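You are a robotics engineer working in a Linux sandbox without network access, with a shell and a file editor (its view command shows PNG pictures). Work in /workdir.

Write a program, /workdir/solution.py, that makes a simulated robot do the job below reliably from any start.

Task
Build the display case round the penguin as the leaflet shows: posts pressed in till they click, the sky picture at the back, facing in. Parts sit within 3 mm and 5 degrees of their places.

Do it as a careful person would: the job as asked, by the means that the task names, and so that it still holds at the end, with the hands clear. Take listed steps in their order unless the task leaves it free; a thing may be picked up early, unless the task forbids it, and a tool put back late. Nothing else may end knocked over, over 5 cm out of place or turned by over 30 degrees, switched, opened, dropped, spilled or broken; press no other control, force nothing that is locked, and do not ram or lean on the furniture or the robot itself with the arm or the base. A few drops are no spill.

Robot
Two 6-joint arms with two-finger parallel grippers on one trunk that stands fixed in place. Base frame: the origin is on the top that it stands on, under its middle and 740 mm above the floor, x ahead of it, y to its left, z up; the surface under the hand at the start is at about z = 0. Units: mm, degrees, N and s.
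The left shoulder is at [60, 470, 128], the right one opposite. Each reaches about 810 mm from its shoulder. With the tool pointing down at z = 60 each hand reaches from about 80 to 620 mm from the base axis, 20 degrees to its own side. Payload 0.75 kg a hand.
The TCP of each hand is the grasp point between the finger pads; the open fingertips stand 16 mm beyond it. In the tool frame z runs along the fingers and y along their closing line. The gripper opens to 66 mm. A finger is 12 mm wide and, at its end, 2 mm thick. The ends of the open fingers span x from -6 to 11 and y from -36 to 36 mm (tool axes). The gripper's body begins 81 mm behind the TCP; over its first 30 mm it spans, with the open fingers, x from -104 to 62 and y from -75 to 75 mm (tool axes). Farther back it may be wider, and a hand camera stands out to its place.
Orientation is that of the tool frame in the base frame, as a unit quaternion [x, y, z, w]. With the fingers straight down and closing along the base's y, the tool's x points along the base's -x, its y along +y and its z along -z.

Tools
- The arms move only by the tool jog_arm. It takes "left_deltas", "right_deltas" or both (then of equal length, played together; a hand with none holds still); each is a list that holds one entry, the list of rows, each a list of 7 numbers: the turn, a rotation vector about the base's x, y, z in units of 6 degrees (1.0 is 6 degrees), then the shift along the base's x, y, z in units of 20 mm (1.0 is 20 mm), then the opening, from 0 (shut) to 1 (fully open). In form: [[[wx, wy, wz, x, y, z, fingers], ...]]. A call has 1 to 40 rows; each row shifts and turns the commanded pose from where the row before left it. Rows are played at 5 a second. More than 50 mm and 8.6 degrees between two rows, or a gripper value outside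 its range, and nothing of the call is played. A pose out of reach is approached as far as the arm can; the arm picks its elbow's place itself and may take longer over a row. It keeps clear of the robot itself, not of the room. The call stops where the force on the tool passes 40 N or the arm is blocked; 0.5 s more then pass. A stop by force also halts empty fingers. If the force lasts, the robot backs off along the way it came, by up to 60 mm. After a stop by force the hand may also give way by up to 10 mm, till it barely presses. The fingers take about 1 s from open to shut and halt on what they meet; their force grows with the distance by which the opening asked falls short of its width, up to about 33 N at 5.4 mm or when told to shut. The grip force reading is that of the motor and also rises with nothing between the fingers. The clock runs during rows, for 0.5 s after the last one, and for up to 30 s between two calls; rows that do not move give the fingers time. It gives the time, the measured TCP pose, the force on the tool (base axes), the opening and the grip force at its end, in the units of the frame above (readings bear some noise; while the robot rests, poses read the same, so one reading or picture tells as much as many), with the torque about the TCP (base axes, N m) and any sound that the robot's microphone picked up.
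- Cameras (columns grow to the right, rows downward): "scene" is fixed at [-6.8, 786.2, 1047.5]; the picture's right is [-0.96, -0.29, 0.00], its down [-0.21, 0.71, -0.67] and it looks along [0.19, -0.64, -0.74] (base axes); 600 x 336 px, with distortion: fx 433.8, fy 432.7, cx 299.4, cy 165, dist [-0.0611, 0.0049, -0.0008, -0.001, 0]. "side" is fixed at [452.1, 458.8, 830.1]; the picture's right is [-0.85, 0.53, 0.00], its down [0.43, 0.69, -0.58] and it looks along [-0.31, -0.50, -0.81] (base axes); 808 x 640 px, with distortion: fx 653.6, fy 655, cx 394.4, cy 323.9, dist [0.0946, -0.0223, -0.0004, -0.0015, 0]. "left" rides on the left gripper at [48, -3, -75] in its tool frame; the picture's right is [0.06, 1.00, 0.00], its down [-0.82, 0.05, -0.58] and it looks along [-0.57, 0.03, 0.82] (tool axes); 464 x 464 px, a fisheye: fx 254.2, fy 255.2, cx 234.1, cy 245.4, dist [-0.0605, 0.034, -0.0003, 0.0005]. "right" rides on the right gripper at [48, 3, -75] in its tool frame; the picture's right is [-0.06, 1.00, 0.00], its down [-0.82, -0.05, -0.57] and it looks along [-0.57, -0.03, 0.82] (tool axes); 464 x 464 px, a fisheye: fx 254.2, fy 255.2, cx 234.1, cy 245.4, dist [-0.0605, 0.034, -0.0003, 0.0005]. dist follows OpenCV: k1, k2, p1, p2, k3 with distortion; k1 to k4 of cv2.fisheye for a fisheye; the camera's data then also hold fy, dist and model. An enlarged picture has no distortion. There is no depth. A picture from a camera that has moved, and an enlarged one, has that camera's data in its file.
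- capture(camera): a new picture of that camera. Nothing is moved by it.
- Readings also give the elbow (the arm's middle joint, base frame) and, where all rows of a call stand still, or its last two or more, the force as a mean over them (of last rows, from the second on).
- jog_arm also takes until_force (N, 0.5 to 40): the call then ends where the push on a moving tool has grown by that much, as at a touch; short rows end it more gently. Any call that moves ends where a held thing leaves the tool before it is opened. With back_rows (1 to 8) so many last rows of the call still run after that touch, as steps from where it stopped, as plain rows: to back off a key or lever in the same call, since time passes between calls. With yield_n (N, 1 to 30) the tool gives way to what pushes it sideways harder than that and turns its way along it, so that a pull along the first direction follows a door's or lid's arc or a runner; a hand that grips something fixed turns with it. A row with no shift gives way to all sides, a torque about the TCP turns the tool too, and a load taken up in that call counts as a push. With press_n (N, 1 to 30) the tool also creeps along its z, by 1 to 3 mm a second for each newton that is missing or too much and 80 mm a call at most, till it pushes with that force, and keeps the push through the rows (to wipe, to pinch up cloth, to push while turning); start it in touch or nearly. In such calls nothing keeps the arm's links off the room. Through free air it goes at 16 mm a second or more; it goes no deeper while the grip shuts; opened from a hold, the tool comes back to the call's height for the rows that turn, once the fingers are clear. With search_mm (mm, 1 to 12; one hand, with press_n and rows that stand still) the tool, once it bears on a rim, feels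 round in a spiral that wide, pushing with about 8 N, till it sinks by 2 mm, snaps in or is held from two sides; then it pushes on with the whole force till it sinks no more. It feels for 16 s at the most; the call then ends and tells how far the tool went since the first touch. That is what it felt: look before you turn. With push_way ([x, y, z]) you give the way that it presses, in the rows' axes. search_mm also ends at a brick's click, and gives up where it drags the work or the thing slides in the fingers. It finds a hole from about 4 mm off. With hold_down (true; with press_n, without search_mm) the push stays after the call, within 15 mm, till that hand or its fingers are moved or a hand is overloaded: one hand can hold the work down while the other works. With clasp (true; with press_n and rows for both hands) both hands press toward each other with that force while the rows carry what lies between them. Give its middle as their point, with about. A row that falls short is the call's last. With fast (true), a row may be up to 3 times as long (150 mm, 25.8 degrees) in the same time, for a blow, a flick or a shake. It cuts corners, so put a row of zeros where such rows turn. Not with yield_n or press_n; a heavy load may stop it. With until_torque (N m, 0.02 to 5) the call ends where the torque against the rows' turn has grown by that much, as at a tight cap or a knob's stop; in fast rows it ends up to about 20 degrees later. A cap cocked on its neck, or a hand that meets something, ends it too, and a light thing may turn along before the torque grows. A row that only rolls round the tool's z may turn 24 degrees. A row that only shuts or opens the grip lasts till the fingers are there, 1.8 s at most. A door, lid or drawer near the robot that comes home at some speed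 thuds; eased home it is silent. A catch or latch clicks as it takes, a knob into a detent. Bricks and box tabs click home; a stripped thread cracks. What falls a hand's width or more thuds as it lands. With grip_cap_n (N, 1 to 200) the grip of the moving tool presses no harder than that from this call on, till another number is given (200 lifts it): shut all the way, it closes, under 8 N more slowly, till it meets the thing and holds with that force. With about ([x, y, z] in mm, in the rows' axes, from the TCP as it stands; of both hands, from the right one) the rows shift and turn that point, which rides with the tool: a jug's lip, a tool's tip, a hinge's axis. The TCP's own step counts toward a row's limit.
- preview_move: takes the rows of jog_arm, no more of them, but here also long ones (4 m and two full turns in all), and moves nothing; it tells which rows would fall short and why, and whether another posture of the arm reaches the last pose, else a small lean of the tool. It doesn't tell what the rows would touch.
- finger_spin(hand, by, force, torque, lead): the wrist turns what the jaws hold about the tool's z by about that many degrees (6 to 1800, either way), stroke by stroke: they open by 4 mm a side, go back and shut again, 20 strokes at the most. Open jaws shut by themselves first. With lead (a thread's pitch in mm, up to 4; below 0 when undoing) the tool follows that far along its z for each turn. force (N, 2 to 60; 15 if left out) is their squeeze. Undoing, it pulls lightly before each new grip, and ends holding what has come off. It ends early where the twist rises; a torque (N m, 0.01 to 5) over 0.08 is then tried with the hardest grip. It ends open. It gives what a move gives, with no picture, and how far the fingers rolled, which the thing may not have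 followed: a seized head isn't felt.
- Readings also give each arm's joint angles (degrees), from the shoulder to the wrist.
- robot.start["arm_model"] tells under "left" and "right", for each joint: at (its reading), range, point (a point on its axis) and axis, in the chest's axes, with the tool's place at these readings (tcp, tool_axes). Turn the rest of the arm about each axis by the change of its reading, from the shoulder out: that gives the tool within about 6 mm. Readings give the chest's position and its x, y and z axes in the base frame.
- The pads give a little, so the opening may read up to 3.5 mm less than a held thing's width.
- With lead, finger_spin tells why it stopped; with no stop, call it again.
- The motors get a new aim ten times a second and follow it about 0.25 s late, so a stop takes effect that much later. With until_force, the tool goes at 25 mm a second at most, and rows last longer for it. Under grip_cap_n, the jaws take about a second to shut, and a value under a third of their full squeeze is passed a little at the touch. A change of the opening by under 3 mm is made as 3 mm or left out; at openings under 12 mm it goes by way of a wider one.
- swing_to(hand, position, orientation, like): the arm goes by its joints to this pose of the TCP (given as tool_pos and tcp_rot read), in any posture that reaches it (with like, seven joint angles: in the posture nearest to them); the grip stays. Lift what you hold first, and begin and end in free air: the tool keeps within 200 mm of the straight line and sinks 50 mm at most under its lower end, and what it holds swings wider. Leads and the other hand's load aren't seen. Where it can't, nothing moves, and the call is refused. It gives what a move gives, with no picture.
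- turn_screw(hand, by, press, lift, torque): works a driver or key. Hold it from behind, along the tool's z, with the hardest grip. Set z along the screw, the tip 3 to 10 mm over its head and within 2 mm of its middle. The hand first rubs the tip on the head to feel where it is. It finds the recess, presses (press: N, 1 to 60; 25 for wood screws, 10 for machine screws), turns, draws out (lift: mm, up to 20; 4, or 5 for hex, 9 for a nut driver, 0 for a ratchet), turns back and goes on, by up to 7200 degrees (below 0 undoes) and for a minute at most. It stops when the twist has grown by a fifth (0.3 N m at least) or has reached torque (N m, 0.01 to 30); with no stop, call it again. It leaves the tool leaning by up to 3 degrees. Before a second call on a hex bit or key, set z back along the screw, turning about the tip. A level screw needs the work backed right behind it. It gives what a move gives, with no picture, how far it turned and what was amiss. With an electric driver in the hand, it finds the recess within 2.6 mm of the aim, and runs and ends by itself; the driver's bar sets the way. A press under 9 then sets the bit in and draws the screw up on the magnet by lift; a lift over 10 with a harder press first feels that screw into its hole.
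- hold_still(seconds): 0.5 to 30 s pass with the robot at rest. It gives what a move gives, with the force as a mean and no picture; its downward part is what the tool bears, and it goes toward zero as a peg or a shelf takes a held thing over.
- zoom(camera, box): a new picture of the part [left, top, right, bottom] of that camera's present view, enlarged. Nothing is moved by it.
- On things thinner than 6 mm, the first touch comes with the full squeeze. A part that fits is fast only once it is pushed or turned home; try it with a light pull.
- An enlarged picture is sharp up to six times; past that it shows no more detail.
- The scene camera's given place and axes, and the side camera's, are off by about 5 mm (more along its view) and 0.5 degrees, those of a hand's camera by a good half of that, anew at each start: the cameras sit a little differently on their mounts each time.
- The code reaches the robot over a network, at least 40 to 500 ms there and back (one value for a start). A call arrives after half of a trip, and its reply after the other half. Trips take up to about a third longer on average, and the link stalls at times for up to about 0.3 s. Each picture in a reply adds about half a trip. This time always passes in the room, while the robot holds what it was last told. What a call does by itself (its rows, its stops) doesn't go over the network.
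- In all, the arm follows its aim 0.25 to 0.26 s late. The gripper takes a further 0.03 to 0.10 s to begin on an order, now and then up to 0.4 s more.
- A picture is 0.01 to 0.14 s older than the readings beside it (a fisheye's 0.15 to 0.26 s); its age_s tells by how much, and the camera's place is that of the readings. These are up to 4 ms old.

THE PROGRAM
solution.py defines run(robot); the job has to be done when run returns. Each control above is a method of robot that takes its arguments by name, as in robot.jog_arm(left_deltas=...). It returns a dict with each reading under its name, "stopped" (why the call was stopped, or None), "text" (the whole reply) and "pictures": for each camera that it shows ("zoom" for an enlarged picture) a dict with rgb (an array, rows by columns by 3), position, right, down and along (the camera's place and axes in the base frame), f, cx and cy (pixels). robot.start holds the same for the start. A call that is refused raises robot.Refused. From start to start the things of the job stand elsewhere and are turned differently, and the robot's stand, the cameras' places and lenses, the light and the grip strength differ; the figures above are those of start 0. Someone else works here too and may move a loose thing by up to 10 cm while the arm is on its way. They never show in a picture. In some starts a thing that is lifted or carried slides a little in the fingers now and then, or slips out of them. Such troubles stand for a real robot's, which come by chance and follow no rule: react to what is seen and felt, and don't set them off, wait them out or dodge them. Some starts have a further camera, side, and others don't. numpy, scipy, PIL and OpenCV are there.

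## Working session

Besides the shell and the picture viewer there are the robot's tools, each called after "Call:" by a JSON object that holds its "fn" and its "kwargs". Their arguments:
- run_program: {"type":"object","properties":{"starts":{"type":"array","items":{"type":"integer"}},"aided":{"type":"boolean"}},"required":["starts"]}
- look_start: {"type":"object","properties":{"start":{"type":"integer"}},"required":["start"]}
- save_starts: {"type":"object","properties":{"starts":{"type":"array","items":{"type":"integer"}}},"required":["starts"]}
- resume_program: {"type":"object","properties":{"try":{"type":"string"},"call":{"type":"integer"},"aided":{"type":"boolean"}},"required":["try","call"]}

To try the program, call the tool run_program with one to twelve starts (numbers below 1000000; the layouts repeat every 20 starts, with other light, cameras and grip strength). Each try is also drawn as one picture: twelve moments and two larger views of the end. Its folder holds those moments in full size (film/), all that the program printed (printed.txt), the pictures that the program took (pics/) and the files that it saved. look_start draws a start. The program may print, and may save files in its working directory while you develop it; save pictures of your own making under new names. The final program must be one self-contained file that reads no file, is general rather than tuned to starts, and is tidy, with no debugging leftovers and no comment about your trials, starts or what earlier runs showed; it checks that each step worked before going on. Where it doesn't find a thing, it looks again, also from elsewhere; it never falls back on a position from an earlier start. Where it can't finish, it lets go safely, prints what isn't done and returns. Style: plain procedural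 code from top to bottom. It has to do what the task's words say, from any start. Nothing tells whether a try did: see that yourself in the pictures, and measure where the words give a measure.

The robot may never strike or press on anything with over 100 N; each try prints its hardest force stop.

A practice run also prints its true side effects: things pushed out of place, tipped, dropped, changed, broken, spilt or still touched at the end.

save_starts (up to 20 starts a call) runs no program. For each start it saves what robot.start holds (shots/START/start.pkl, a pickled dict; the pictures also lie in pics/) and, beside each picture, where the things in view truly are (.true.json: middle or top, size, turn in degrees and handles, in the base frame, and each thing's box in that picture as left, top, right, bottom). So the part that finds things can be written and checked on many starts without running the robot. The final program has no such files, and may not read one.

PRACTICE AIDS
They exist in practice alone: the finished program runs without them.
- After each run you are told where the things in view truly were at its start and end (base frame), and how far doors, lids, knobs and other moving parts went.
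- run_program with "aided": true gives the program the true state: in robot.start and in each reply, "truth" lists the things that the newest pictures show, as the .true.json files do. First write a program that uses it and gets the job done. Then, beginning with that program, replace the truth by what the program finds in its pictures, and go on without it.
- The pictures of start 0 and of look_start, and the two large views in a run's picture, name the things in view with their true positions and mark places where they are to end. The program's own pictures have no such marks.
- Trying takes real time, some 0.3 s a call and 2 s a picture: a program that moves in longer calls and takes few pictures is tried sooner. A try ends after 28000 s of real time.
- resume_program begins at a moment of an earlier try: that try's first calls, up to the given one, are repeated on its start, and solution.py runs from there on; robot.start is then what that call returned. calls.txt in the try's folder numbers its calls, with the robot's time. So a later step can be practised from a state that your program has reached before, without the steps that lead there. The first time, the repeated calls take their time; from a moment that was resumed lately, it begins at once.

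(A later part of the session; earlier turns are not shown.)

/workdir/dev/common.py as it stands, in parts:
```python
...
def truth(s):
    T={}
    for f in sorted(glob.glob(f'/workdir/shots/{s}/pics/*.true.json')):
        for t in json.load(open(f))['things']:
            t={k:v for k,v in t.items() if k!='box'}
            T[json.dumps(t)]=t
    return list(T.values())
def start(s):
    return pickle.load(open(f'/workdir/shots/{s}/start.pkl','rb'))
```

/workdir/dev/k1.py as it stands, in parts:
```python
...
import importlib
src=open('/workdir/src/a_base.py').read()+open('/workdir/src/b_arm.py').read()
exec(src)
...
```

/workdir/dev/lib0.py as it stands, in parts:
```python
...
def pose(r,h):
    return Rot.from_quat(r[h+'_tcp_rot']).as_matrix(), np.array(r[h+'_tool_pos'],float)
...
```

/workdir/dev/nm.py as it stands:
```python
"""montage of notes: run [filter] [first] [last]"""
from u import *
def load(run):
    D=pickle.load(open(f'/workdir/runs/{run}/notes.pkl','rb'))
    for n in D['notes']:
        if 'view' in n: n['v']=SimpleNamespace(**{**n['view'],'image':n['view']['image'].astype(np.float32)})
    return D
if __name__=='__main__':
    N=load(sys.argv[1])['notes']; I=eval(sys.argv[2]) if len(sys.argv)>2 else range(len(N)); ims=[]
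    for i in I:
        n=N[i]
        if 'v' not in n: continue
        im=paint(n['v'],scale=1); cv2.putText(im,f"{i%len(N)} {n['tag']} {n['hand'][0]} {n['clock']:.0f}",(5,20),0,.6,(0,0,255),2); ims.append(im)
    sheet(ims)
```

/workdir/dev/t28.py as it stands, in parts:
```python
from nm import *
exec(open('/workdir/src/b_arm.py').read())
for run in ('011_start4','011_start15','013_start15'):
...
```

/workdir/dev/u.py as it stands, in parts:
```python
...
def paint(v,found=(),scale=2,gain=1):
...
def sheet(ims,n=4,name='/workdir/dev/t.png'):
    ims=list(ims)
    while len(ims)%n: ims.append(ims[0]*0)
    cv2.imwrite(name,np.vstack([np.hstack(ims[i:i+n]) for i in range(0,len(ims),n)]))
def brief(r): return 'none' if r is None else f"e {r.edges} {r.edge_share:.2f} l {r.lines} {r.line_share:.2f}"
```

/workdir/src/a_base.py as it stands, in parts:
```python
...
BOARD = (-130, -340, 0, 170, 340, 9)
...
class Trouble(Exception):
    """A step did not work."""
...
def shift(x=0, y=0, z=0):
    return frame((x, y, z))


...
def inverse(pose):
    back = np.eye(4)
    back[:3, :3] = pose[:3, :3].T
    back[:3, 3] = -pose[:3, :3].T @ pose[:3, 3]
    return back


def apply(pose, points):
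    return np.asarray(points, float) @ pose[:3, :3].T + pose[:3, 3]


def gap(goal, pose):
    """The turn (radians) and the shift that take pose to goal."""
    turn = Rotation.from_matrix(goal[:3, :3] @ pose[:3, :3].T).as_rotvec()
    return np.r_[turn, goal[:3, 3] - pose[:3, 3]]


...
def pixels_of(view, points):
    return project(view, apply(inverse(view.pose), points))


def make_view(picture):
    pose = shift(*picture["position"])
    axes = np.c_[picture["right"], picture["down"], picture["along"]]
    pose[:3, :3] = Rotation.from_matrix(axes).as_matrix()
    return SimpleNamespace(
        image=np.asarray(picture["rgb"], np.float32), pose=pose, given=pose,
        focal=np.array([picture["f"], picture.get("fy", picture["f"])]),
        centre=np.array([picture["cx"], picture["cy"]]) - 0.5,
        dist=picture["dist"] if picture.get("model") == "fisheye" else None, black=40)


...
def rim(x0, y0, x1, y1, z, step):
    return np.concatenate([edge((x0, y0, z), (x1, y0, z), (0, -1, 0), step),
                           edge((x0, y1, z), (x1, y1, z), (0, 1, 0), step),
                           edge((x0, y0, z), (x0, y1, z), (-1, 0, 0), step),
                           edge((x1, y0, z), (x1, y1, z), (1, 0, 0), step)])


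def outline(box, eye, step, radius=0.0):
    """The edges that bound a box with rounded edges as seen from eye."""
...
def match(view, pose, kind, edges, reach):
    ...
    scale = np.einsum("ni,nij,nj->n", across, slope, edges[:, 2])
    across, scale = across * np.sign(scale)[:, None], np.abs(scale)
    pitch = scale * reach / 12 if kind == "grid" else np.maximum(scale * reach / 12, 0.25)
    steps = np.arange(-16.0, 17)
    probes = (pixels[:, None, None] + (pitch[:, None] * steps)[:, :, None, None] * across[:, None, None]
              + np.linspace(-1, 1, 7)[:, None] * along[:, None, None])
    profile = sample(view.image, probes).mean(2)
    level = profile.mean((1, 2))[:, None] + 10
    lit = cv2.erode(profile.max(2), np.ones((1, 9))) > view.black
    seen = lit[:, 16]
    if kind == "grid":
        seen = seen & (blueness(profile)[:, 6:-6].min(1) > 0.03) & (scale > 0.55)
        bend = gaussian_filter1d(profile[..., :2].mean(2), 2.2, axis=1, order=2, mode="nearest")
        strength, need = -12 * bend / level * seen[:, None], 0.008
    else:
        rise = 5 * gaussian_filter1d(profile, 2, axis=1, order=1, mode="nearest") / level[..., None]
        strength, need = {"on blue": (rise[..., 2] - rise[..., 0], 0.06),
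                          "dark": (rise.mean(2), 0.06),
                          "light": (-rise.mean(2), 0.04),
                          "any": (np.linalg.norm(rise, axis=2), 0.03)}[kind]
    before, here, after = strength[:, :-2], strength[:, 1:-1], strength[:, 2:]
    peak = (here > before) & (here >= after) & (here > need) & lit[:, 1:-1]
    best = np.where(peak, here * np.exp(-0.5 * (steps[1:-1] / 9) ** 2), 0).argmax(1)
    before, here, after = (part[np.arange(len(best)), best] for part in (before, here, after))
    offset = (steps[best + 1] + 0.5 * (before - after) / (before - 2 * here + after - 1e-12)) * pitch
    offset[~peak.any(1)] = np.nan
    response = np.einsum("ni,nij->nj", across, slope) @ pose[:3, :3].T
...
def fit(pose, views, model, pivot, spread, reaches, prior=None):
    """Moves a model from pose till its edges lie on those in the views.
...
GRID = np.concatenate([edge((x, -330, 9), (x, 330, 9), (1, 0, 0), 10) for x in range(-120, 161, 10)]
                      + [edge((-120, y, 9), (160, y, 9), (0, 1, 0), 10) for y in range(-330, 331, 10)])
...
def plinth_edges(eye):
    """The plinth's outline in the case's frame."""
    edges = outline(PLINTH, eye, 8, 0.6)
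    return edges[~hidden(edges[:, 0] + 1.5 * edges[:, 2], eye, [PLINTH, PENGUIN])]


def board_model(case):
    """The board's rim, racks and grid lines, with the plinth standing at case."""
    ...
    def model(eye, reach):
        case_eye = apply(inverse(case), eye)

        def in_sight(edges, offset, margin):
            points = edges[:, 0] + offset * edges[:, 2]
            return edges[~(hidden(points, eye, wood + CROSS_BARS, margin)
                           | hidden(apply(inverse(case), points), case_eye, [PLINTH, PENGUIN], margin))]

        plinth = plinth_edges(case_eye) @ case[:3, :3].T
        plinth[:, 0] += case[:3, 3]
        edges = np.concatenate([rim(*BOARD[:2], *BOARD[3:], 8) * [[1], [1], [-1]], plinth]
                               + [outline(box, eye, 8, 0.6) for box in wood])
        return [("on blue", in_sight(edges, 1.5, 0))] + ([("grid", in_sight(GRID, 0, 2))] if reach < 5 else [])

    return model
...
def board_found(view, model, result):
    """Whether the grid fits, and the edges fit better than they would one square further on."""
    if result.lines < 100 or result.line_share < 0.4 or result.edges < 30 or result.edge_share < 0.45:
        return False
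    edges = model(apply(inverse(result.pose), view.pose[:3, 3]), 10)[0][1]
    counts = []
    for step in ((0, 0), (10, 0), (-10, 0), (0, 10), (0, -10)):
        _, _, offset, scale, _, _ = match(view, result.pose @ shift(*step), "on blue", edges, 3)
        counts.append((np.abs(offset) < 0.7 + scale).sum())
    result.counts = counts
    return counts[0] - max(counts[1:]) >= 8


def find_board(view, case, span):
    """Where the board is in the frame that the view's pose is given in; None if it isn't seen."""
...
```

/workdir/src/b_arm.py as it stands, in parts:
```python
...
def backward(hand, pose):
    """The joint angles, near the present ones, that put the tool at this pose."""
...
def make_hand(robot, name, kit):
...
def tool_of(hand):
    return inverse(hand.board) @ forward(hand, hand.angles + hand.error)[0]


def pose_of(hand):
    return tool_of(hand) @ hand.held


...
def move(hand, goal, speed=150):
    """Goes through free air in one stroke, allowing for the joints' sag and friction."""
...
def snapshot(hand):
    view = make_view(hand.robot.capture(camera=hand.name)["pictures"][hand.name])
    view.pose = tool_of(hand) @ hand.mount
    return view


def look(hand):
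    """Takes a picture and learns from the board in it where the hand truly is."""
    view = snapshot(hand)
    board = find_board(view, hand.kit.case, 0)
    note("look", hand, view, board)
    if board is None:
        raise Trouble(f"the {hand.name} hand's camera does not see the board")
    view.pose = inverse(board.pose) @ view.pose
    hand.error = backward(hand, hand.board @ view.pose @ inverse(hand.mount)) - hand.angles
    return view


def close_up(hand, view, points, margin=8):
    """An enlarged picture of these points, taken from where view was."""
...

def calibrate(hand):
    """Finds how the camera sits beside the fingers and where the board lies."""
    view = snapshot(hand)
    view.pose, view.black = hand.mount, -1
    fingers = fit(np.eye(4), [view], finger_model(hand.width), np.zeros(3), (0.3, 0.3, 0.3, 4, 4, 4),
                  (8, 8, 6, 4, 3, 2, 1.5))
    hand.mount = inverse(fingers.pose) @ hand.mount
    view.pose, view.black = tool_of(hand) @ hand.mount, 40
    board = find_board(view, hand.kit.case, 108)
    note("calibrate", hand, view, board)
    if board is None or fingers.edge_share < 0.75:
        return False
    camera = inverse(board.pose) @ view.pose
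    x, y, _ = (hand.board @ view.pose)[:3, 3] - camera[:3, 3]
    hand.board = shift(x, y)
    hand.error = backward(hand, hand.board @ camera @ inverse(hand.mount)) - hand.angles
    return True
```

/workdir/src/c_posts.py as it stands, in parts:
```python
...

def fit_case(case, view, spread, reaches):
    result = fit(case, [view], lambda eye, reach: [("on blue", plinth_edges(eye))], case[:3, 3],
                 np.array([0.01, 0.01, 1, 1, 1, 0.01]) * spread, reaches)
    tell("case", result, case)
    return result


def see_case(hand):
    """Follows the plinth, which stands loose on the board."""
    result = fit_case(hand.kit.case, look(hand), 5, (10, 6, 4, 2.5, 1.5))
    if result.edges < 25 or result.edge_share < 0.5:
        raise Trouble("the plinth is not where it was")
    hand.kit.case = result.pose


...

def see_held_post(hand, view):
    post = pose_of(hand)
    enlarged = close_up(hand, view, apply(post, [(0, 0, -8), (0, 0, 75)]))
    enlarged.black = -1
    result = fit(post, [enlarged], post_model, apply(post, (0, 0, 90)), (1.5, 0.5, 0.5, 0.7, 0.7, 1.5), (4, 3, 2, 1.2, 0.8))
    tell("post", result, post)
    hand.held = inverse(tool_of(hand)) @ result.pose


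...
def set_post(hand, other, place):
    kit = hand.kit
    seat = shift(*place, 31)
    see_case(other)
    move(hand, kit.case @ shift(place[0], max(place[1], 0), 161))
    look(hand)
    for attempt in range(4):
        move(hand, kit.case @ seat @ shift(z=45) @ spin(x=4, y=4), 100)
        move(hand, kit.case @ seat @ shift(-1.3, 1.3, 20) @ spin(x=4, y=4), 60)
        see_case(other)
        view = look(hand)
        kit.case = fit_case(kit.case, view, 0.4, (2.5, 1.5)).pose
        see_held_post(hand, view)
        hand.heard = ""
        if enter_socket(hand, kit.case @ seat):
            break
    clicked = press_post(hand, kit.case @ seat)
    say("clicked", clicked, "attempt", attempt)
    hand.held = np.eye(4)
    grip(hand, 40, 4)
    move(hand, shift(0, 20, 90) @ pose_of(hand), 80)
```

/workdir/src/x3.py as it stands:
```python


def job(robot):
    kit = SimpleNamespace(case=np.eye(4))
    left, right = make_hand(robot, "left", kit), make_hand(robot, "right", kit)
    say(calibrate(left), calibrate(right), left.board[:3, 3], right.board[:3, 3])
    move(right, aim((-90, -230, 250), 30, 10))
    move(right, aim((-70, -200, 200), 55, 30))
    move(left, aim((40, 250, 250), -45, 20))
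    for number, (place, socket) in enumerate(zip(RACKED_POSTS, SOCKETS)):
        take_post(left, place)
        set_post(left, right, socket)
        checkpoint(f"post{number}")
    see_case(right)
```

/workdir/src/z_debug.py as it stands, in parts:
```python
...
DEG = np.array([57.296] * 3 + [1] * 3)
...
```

View /workdir/dev/t.png

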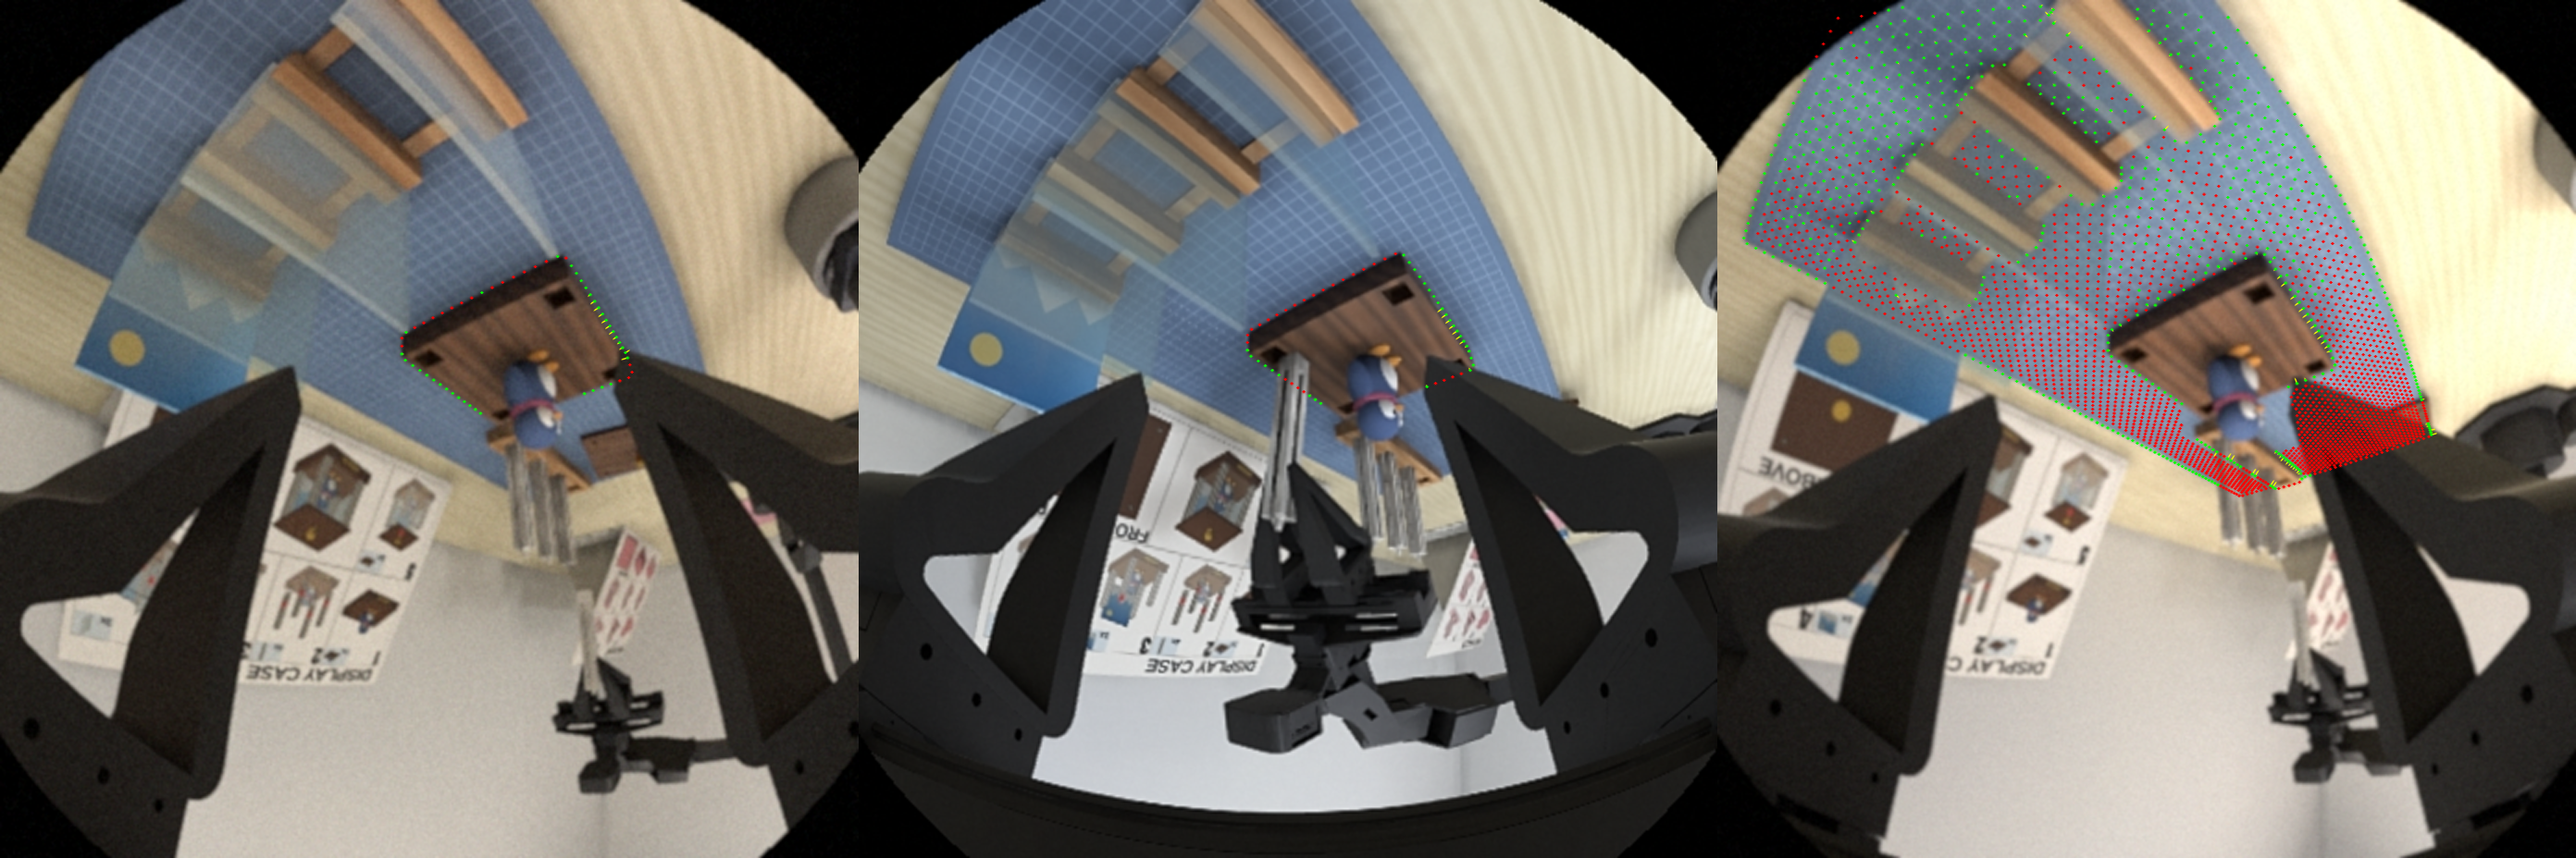

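```bash
cd /workdir/src; python3 - <<'E'
s=open('a_base.py').read()
s=s.replace('''    lit = cv2.erode(profile.max(2), np.ones((1, 9))) > view.black
    seen = lit[:, 16]
''','''    lit = cv2.erode(profile.max(2), np.ones((1, 9))) > (view.black if kind in ("grid", "on blue") else -1)
    seen = lit[:, 16]
''')
s=s.replace('''        strength, need = {"on blue": (rise[..., 2] - rise[..., 0], 0.06),
''','''        strength, need = {"on blue": (rise[..., 2] - rise[..., 0], 0.06),
                          "walnut": (rise[..., 2], 0.1),
''')
s=s.replace('''dist=picture["dist"] if picture.get("model") == "fisheye" else None, black=40)''','''dist=picture["dist"] if picture.get("model") == "fisheye" else None)''')
s=s.replace('(view.black if kind in','(40 if kind in')
s=s.replace('''        edges = np.concatenate([rim(*BOARD[:2], *BOARD[3:], 8) * [[1], [1], [-1]], plinth]
                               + [outline(box, eye, 8, 0.6) for box in wood])
        return [("on blue", in_sight(edges, 1.5, 0))] + ([("grid", in_sight(GRID, 0, 2))] if reach < 5 else [])
''','''        edges = np.concatenate([rim(*BOARD[:2], *BOARD[3:], 8) * [[1], [1], [-1]]]
                               + [outline(box, eye, 8, 0.6) for box in wood] + [plinth] * (reach > 4))
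        return [("on blue", in_sight(edges, 1.5, 0))] + ([("grid", in_sight(GRID, 0, 2))] if reach < 5 else [])
''')
s=s.replace("result.line_share < 0.4 or","result.line_share < 0.25 or")
open('a_base.py','w').write(s)
s=open('b_arm.py').read()
a=s.index('def look(hand)'); b=s.index('def calibrate')
s=s[:a]+'''def close_up(hand, view, points):
    """An enlarged picture of these points, taken from where view was."""
    pixels = pixels_of(view, points)
    size = np.array(view.image.shape[1::-1])
    half = min(max(np.ptp(pixels, axis=0).max() / 2 + 8, size.min() / 12), size.min() / 2 - 1)
    middle = np.clip((pixels.min(0) + pixels.max(0)) / 2, half, size - half)
    box = [int(round(side)) for side in (*(middle - half), *(middle + half))]
    enlarged = make_view(hand.robot.zoom(camera=hand.name, box=box)["pictures"]["zoom"])
    enlarged.pose = view.pose @ inverse(view.given) @ enlarged.given
    return enlarged


def look(hand, *details):
    """Takes a picture, and a close-up of each set of points, and learns from the board in them
    where the hand truly is. Gives the views."""
    views = [snapshot(hand)]
    board = find_board(views[0], hand.kit.case, 0)
    if board is None:
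        note("lost", hand, views[0])
        raise Trouble(f"the {hand.name} hand's camera does not see the board")
    if details:
        views += [close_up(hand, views[0], points) for points in details]
        board = fit(board.pose, views, board_model(hand.kit.case), views[0].pose[:3, 3], (1, 1, 1, 3, 3, 3), (2, 1.5))
    for view in views:
        view.pose = inverse(board.pose) @ view.pose
    hand.error = backward(hand, hand.board @ views[0].pose @ inverse(hand.mount)) - hand.angles
    for view in views:
        note("look", hand, view, board)
    return views


'''+s[b:]
s=s.replace("    view.pose, view.black = hand.mount, -1\n","    view.pose = hand.mount\n").replace("    view.pose, view.black = tool_of(hand) @ hand.mount, 40\n","    view.pose = tool_of(hand) @ hand.mount\n")
open('b_arm.py','w').write(s)
s=open('c_posts.py').read()
s=s.replace('''def fit_case(case, view, spread, reaches):
    result = fit(case, [view], lambda eye, reach: [("on blue", plinth_edges(eye))]''','''def fit_case(case, views, spread, reaches):
    result = fit(case, views, lambda eye, reach: [("walnut", plinth_edges(eye))]''')
s=s.replace('''    result = fit_case(hand.kit.case, look(hand), 5, (10, 6, 4, 2.5, 1.5))
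    if result.edges < 25 or result.edge_share < 0.5:''','''    case = hand.kit.case
    views = look(hand, apply(case, rim(-76, -76, 76, 76, 20, 40)[:, 0]))
    result = fit_case(case, views[1:], 5, (10, 6, 4, 2.5, 1.5))
    if result.edges < 25 or result.edge_share < 0.45:''')
s=s.replace('''def see_held_post(hand, view):
    post = pose_of(hand)
    enlarged = close_up(hand, view, apply(post, [(0, 0, -8), (0, 0, 75)]))
    enlarged.black = -1
    result = fit(post, [enlarged],''','''def see_held_post(hand):
    """Finds how the post sits in the fingers, and the plinth's edges below it."""
    views = look(hand, apply(pose_of(hand), [(0, 0, -25), (0, 0, 75)]))
    hand.kit.case = fit_case(hand.kit.case, views, 0.4, (2.5, 1.5)).pose
    post = pose_of(hand)
    result = fit(post, views[1:],''')
s=s.replace('''        view = look(hand)
        kit.case = fit_case(kit.case, view, 0.4, (2.5, 1.5)).pose
        see_held_post(hand, view)''','''        see_held_post(hand)''')
s=s.replace("    see_case(other)\n    move(hand, kit.case @ shift(place[0]","    move(hand, kit.case @ shift(place[0]").replace("    look(hand)\n    for attempt in range(4):\n","    look(hand)\n    for attempt in range(4):\n        see_case(other)\n").replace("        see_case(other)\n        see_held_post","        see_held_post")
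open('c_posts.py','w').write(s)
E
cat a_base.py b_arm.py c_posts.py z_debug.py x3.py > ../solution.py; cd ../dev; cat > t29.py <<'E'
from nm import *
for run in ('015_start15','015_start7','015_start1','014_start1'):
    N=load(run)['notes']
    for n in N[2:]:
        if n['tag']!='look': continue
        v=n['v']; v.pose=n['pose']@n['mount']
        b=find_board(v,np.eye(4),0)
        if b is None: print(None); continue
        v.pose=inverse(b.pose)@v.pose
        r=fit(np.eye(4),[v],lambda e,r:[("walnut",plinth_edges(e))],np.zeros(3),(0.01,0.01,3,3,3,.01),(10,6,4,2.5,1.5))
        print(run,n['hand'],brief(b),b.counts[0]-max(b.counts[1:]),gap(r.pose,np.eye(4))*DEG,brief(r))
E
python3 t29.py; cat > t30.py <<'E'
from u import *
exec(open('/workdir/src/b_arm.py').read())
def record(*a):pass
def note(*a,**k): global R; R=a[3]
for s in range(20):
    S=start(s); P=np.array([t['centre'] for t in truth(s) if t['name']=='penguin plinth'][0][:2]); out=[]
    for h in ('left','right'):
        robot=SimpleNamespace(start=S,capture=lambda camera:S)
        hand=make_hand(robot,h,SimpleNamespace(case=np.eye(4))); ok=calibrate(hand)
        out.append((ok,(hand.board[:2,3]-P).round(0).tolist(),R and int(R.counts[0]-max(R.counts[1:]))))
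    print(s,out)
E
python3 t30.py
```

```text
015_start15 left e 285 0.82 l 408 0.74 40 [ 0.    0.   -0.22  1.74 -1.26  0.  ] e 59 0.97 l 0 0.00
015_start15 left e 221 0.68 l 412 0.79 38 [ 0.    0.   -2.24 -7.67 -1.38 -0.  ] e 37 0.61 l 0 0.00
015_start15 right e 198 0.60 l 531 0.61 64 [-0.    0.   -0.04  0.12  0.26 -0.  ] e 44 0.77 l 0 0.00
015_start7 left e 300 0.85 l 505 0.85 49 [ 0.    0.   -1.36 -1.73 -1.31 -0.  ] e 56 0.92 l 0 0.00
015_start7 left e 223 0.67 l 504 0.88 48 [ 0.   -0.   -0.22  0.12 -1.5   0.  ] e 23 0.38 l 0 0.00
015_start7 right e 231 0.67 l 734 0.77 72 [0.   0.   0.08 0.06 0.22 0.  ] e 46 0.82 l 0 0.00
015_start7 left e 186 0.78 l 507 0.91 63 [-0.    0.    0.19 -0.11  0.26  0.  ] e 13 0.62 l 0 0.00
015_start7 right e 230 0.67 l 723 0.76 76 [-0.    0.    0.06  0.04  0.2   0.  ] e 46 0.82 l 0 0.00
015_start1 left e 279 0.78 l 523 0.87 36 [ 0.    0.   -0.4  -0.34 -1.1  -0.  ] e 58 0.95 l 0 0.00
015_start1 left e 214 0.63 l 546 0.91 44 [ 0.    0.   -0.3  -0.24 -1.49  0.  ] e 21 0.35 l 0 0.00
015_start1 right e 223 0.61 l 364 0.38 75 [-0.    0.    0.09  0.22  0.59 -0.  ] e 51 0.91 l 0 0.00
014_start1 left e 278 0.77 l 532 0.88 47 [ 0.    0.   -0.79 -0.94 -1.17 -0.  ] e 52 0.85 l 0 0.00
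014_start1 left e 216 0.63 l 533 0.90 44 [ 0.    0.    0.09  0.25 -1.01 -0.  ] e 22 0.37 l 0 0.00
014_start1 left e 195 0.87 l 659 0.90 85 [-0.    0.    0.2  -0.04 -0.21  0.  ] e 18 0.95 l 0 0.00
014_start1 left e 192 0.83 l 600 0.90 65 [ 0.    0.   -0.08  2.12  0.4  -0.  ] e 11 0.79 l 0 0.00
0 [(True, [3.0, 6.0], 79), (True, [-2.0, 8.0], 114)]
1 [(True, [4.0, 6.0], 68), (True, [6.0, -4.0], 104)]
2 [(True, [-0.0, -4.0], 100), (True, [1.0, 1.0], 108)]
3 [(True, [2.0, -5.0], 106), (True, [0.0, 3.0], 125)]
4 [(True, [1.0, 2.0], 32), (True, [3.0, -5.0], 123)]
5 [(True, [1.0, -6.0], 125), (True, [2.0, -2.0], 106)]
6 [(True, [1.0, -1.0], 91), (True, [0.0, 2.0], 119)]
7 [(True, [3.0, -5.0], 87), (True, [0.0, 3.0], 87)]
8 [(True, [-3.0, 2.0], 24), (True, [6.0, 3.0], 133)]
9 [(True, [3.0, 4.0], 90), (True, [1.0, 5.0], 167)]
10 [(True, [-2.0, -8.0], 62), (True, [3.0, -4.0], 115)]
11 [(True, [7.0, 2.0], 121), (True, [-2.0, 1.0], 106)]
12 [(True, [-1.0, 2.0], 60), (True, [5.0, -12.0], 128)]
13 [(True, [3.0, 3.0], 48), (True, [2.0, -1.0], 101)]
14 [(True, [0.0, -3.0], 91), (True, [-0.0, 3.0], 119)]
15 [(True, [2.0, 0.0], 30), (True, [3.0, 2.0], 113)]
16 [(True, [-4.0, -10.0], 53), (True, [-1.0, 1.0], 108)]
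17 [(True, [2.0, 0.0], 68), (True, [6.0, -7.0], 116)]
18 [(True, [0.0, 5.0], 48), (True, [-5.0, 5.0], 126)]
19 [(True, [-1.0, -5.0], 50), (True, [3.0, 3.0], 98)]
```

```bash
cd /workdir/src; python3 - <<'E'
s=open('c_posts.py').read()
s=s.replace('''    hand.kit.case = fit_case(hand.kit.case, views, 0.4, (2.5, 1.5)).pose
''','')
open('c_posts.py','w').write(s)
E
cat a_base.py b_arm.py c_posts.py z_debug.py x3.py > ../solution.py
```

```text
(no output)
```

Call:
{"fn": "run_program", "kwargs": {"starts": [1,7]}}

```text
start 1: the program ran to its end; ended at 78 s after 62 calls; force stops 0; side effects: none; picture: runs/016_start1/film.png
truly, at the start (base frame, mm): sky pane middle [420.0, -165.0, 68.0], turned -90.0 degrees; clear pane middle [360.0, -165.0, 68.0], turned -90.0 degrees; clear pane middle [300.0, -165.0, 68.0], turned -90.0 degrees; clear pane middle [240.0, -165.0, 68.0], turned -90.0 degrees; case lid middle [256.0, 329.0, 22.0], turned -93.0 degrees; grooved corner post middle [405.0, 340.0, 75.0], turned -90.0 degrees; grooved corner post middle [405.0, 285.0, 75.0], turned -90.0 degrees; grooved corner post middle [405.0, 230.0, 75.0], turned -90.0 degrees; grooved corner post middle [405.0, 175.0, 75.0], turned -90.0 degrees; penguin plinth middle [325.0, 50.0, 54.0], turned -90.0 degrees; blue work board middle [345.0, 50.0, 16.0], turned -90.0 degrees; display case leaflet middle [634.0, -26.0, 133.0], turned -90.0 degrees; clay doughnut middle [290.0, 630.0, 9.0], turned 90.0 degrees
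truly, at the end (base frame, mm): sky pane middle [420.0, -165.0, 68.0], turned -90.0 degrees; clear pane middle [360.0, -165.0, 68.0], turned -90.0 degrees; clear pane middle [300.0, -165.0, 68.0], turned -90.0 degrees; clear pane middle [240.0, -165.0, 68.0], turned -90.0 degrees; case lid middle [256.0, 329.0, 22.0], turned -93.0 degrees; grooved corner post middle [376.0, -1.0, 83.0], turned -91.0 degrees; grooved corner post middle [405.0, 285.0, 75.0], turned -90.0 degrees; grooved corner post middle [405.0, 230.0, 75.0], turned -90.0 degrees; grooved corner post middle [405.0, 175.0, 75.0], turned -90.0 degrees; penguin plinth middle [324.0, 51.0, 54.0], turned -90.0 degrees; blue work board middle [345.0, 50.0, 16.0], turned -90.0 degrees; clay doughnut middle [290.0, 630.0, 9.0], turned 90.0 degrees; display case leaflet middle [634.0, -26.0, 133.0], turned -90.0 degrees; charm tin middle [300.0, 720.0, 10.0], turned -100.0 degrees
TROUBLE the left hand's camera does not see the board

start 7: the program ran to its end; ended at 196 s after 155 calls; force stops 0; side effects: case post is still touched; picture: runs/016_start7/film.png
truly, at the start (base frame, mm): sky pane middle [420.0, -265.0, 68.0], turned -90.0 degrees; clear pane middle [360.0, -265.0, 68.0], turned -90.0 degrees; clear pane middle [300.0, -265.0, 68.0], turned -90.0 degrees; clear pane middle [240.0, -265.0, 68.0], turned -90.0 degrees; case lid middle [263.0, 218.0, 22.0], turned 65.0 degrees; grooved corner post middle [405.0, 240.0, 75.0], turned -90.0 degrees; grooved corner post middle [405.0, 185.0, 75.0], turned -90.0 degrees; grooved corner post middle [405.0, 130.0, 75.0], turned -90.0 degrees; grooved corner post middle [405.0, 75.0, 75.0], turned -90.0 degrees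; penguin plinth middle [325.0, -50.0, 54.0], turned -90.0 degrees; blue work board middle [345.0, -50.0, 16.0], turned -90.0 degrees; display case leaflet middle [628.0, 3.0, 133.0], turned -91.0 degrees
truly, at the end (base frame, mm): sky pane middle [420.0, -265.0, 68.0], turned -90.0 degrees; clear pane middle [360.0, -265.0, 68.0], turned -90.0 degrees; clear pane middle [300.0, -265.0, 68.0], turned -90.0 degrees; clear pane middle [240.0, -265.0, 68.0], turned -90.0 degrees; case lid middle [263.0, 218.0, 22.0], turned 65.0 degrees; grooved corner post middle [376.0, -100.0, 83.0], turned -92.0 degrees; grooved corner post middle [272.0, -100.0, 83.0], turned -91.0 degrees; grooved corner post middle [275.0, 0.0, 116.0], turned -90.0 degrees; grooved corner post middle [405.0, 75.0, 75.0], turned -90.0 degrees; penguin plinth middle [324.0, -48.0, 54.0], turned -90.0 degrees; blue work board middle [345.0, -50.0, 16.0], turned -90.0 degrees; display case leaflet middle [628.0, 3.0, 133.0], turned -91.0 degrees
TROUBLE the left hand's camera does not see the board
```

```bash
cd /workdir/runs; for s in 1; do echo == $s; grep -v 'glide' 016_start$s/say.txt | cut -c1-150 | head -90; done
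```

```text
== 1
   2     0 n1   True True [329.39  56.14   0.  ] [330.85  46.1    0.  ]
  21    30 n3     taken  l [-0.28 -0.01 -0.17 -0.68 -0.64 -1.31] F [2.2 1.4 4. ] w 15.1 24.9
  27    37 n6   case [-0.02 -0.   -0.03 -0.13  0.11 -0.02] doubt [0.05 0.05 0.07 0.06 0.1  0.05] e 54 0.96
  31    42 n8   post [ 1.04 -1.01  0.08  1.13  1.22  1.84] doubt [0.39 0.08 0.46 0.09 0.46 0.47] e 70 1.00
  43    54 n8     enter  l [ 4.18  3.71 -0.16 -0.54  1.38  0.46] F [0.9 0.9 1.2] w 15.1
  44    56 n8     enter  l [ 4.11  3.63 -0.13 -0.21  1.3  -0.66] F [ 0.5 -0.9  2.2] w 15.1
  45    56 n8     enter  l [ 4.04  3.49 -0.25 -0.28  1.13 -1.78] F [ 1.8 -1.   2.5] w 15.1
  46    58 n8     enter  l [ 4.22  3.66 -0.24 -0.28  1.54 -3.96] F [1.1 0.2 2.4] w 15.1
  47    58 n8     enter  l [ 4.23  3.66 -0.24 -0.18  1.55 -4.46] F [0.2 0.4 1.7] w 15.1
  48    60 n8     right  l [  1.98   2.62   0.2    0.36   0.45 -11.41] F [ 3.8 -2.7  4.5] w 15.1
  49    61 n8     right  l [  1.     0.94   0.34   0.54   0.46 -11.6 ] F [ 3.6 -2.2  4.9] w 15.1
  50    62 n8     right  l [  0.43   0.63   0.21   0.93   0.62 -11.57] F [ 3.2 -1.6  4.2] w 15.1
  51    63 n8     press  l [  0.39   0.52   0.17   0.71   0.67 -11.58] F [-0.7 -0.4  6.7] w 15.1 6
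  52    64 n8     press  l [  0.77   0.23  -0.34   0.17   1.06 -11.46] F [-1.1 -0.7  7.6] w 15.1 9
  53    65 n8     press  l [  0.92   0.11  -0.65  -0.05   1.59 -11.47] F [-0.2 -1.1 10.4] w 15.1 12
  54    66 n8      !! left snap None
  54    66 n8     press  l [  1.09  -0.19  -0.97   0.05   1.86 -11.86] F [ 3.8 -8.1 13.5] w 15.1 15
  55    67 n8     eased  l [  1.25  -0.16  -1.33  -1.03   2.11 -12.68] F [ 1.7 -2.5 -0.9] w 15.1
  55    67 n8   clicked True attempt 0
  57    71 n8   CHECKPOINT post0
  62    78 n10  TROUBLE the left hand's camera does not see the board
```

```bash
cd /workdir/runs; grep -v 'glide' 016_start7/say.txt | cut -c1-140 | grep -v taken | head -70; cd ../dev; cat > t29.py <<'E'
from nm import *
ims=[]
for run in sys.argv[1:]:
    N=load(run)['notes']
    for n in N[-1:]:
        v=n['v']; v.pose=n['pose']@n['mount']
        m=board_model(n['case']); r=fit(np.eye(4),[v],m,v.pose[:3,3],(4,4,4,10,10,10),(7,5,4,2)); print(brief(r),gap(r.pose,np.eye(4))*DEG, board_found(v,m,r), getattr(r,'counts',0))
        ims.append(paint(v,r.found,2))
sheet(ims,2)
E
python3 t29.py 016_start1 016_start7
```

```text
   2     0 n1   True True [327.93 -54.73   0.  ] [325.43 -47.28   0.  ]
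  26    39 n6   case [-0.01  0.   -0.04 -0.08  0.07 -0.01] doubt [0.05 0.05 0.07 0.06 0.11 0.05] e 51 0.91
  30    44 n8   post [ 0.82 -0.58 -0.06  1.07  1.4   2.23] doubt [0.38 0.08 0.46 0.09 0.43 0.44] e 70 1.00
  38    53 n8     enter  l [ 4.01  3.82 -0.05 -1.01  0.96  2.18] F [ 5.1 -7.5  0.7] w 14.9
  39    54 n8     enter  l [ 3.94  3.96  0.1  -1.07  1.06  1.31] F [ 5.7 -9.2  2. ] w 14.9
  40    55 n8     enter  l [ 3.94  3.96  0.09 -0.97  1.05  1.41] F [ 4.3 -7.5  1.5] w 14.9
  41    56 n8     enter  l [ 3.78  3.74  0.03 -0.35  0.75  1.47] F [ 3.9 -4.3  0. ] w 14.9
  42    58 n8     enter  l [ 3.71  3.66  0.07 -0.    0.44  1.76] F [-1.2  2.4 -2.2] w 14.9
  43    59 n8     enter  l [3.71 3.66 0.06 0.09 0.43 2.07] F [-1.9  2.3 -0.3] w 14.9
  44    60 n8     enter  l [ 3.78  3.53 -0.08  0.27  0.44  2.24] F [-1.3  1.1 -0.3] w 14.9
  45    61 n8     enter  l [ 3.37  3.26 -0.07  1.54 -1.1   5.56] F [-5.   5.4 -1.7] w 14.9
  46    62 n8     enter  l [ 3.1   3.19 -0.04  2.11 -2.04  7.19] F [-4.9  7.1 -1.7] w 14.9
  47    63 n8     enter  l [ 3.12  3.15 -0.14  2.54 -2.75  7.01] F [-5.   7.2 -1.5] w 14.9
  48    64 n8     enter  l [ 3.12  3.01 -0.09  3.19 -3.23  6.68] F [-2.2  2.9  0.4] w 14.9
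  49    65 n8     enter  l [ 3.01  3.1  -0.02  4.41 -3.31  5.34] F [-5.3  8.2 -1.7] w 14.9
  51    65 n10  case [-0.01  0.    0.   -0.02 -0.   -0.01] doubt [0.05 0.05 0.07 0.06 0.11 0.05] e 48 0.86
  55    69 n12  post [-0.12  0.1   0.05  0.06 -0.14 -0.06] doubt [0.38 0.08 0.46 0.1  0.45 0.45] e 70 1.00
  67    83 n12    enter  l [ 3.68  3.97 -0.02 -0.07  1.4  -1.84] F [ 2.6 -4.5 -0.9] w 14.9
  68    84 n12    enter  l [ 3.68  3.97 -0.02 -0.08  1.5  -1.54] F [ 3.5 -5.   0.3] w 14.9
  69    85 n12    enter  l [ 3.68  3.97  0.03  0.04  1.9  -4.06] F [ 2.3 -5.4 -1.8] w 14.9
  70    86 n12    right  l [ 1.87  2.06 -0.55  0.01  2.24 -9.36] F [ 6.  -8.6  0.4] w 14.9
  71    87 n12    right  l [  1.01   0.97  -0.15   0.33   2.53 -10.42] F [ 6.5 -8.5 -0.4] w 14.9
  72    88 n12    right  l [  0.26   0.5   -0.     0.24   2.61 -10.49] F [ 5.  -6.5 -0.1] w 14.9
  73    89 n12    press  l [ -0.08   0.33  -0.32   0.36   2.47 -10.6 ] F [ 5.3 -6.8  8.3] w 14.9 6
  74    90 n12    press  l [ -0.19   0.09  -0.64   0.5    2.6  -10.68] F [ 3.1 -4.2  9.3] w 14.9 9
  75    91 n12    press  l [ -0.3   -0.    -1.03   0.26   2.7  -10.72] F [ 1.3 -2.1 12.6] w 14.9 12
  76    92 n12     !! left snap None
  76    92 n12    press  l [ -0.4   -0.17  -1.2    0.01   1.85 -11.71] F [ 6.1 -8.6 16.3] w 15.2 15
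  77    94 n12    eased  l [ -0.38  -0.12  -1.48  -0.5    2.24 -11.97] F [ 4.2 -4.4  1.9] w 15.2
  77    94 n12  clicked True attempt 1
  79    99 n12  CHECKPOINT post0
 101   127 n17  case [-0.01 -0.   -0.01 -0.86  1.88 -0.  ] doubt [0.05 0.05 0.07 0.06 0.11 0.05] e 47 0.84
 105   132 n19  post [ 0.65 -0.07 -0.05  1.18  0.87  1.35] doubt [0.38 0.08 0.46 0.09 0.44 0.45] e 70 1.00
 115   144 n19    enter  l [ 3.85  4.16 -0.15 -0.7   0.94  0.62] F [ 1.2 -0.9  1.3] w 15.2
 116   145 n19    enter  l [ 3.86  4.15 -0.12 -0.4   1.73 -0.99] F [ 1.3 -2.1  1.8] w 15.2
 117   146 n19    enter  l [ 3.86  4.15 -0.12 -0.4   1.63 -1.09] F [ 0.7 -0.2  1. ] w 15.2
 118   147 n19    enter  l [ 3.86  4.15 -0.11 -0.38  1.63 -1.49] F [-0.2 -0.6  1.9] w 15.2
 119   148 n19    enter  l [ 3.93  4.22 -0.13 -0.36  1.54 -3.48] F [-1.3  2.3  1.4] w 15.2
 120   149 n19    enter  l [ 4.03  4.32 -0.07 -0.08  1.5  -5.97] F [-1.7  3.8  1. ] w 15.2
 121   150 n19    right  l [  2.13   2.14   0.28   0.84  -0.07 -11.41] F [ 2.  -3.4  4.8] w 15.2
 122   152 n19    right  l [  0.89   0.8    0.11   1.27  -0.58 -11.52] F [ 1.8 -3.9  4.4] w 15.2
 123   153 n19    right  l [  0.48   0.54  -0.17   1.21  -0.55 -11.76] F [ 2.2 -5.5  4.1] w 15.2
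 124   154 n19    press  l [  0.47   0.35  -0.62   0.9    0.1  -11.33] F [-0.6  2.   4.1] w 15.2 6
 125   155 n19    press  l [  0.43   0.33  -1.05   0.61   0.18 -11.35] F [0.4 0.1 8.5] w 15.2 9
 126   156 n19    press  l [  0.26   0.41  -1.24   0.75   0.09 -11.47] F [-1.4  0.8 12.8] w 15.2 12
 127   157 n19     !! left snap None
 127   157 n19    press  l [  0.51   0.4   -1.51   0.08   0.56 -12.59] F [ 0.1 -0.3 15.9] w 15.2 15
 128   158 n19    eased  l [  0.39   0.52  -1.81  -0.39   0.42 -12.8 ] F [ 0.5 -0.9 -0.7] w 15.2
 128   158 n19  clicked True attempt 0
 130   163 n19  CHECKPOINT post1
 152   191 n24  case [-0.01 -0.   -0.06 -0.01  0.03 -0.  ] doubt [0.05 0.05 0.07 0.06 0.11 0.05] e 47 0.84
 155   196 n25  TROUBLE the left hand's camera does not see the board
e 181 0.67 l 649 0.93 [-0.1  -0.05  0.01  0.06  0.05  0.9 ] False [np.int64(195), np.int64(15), np.int64(21), np.int64(179), np.int64(188)]
e 96 0.58 l 469 0.95 [-0.09 -0.26  0.34  1.41  2.15  0.28] False [np.int64(125), np.int64(19), np.int64(9), np.int64(112), np.int64(122)]
```

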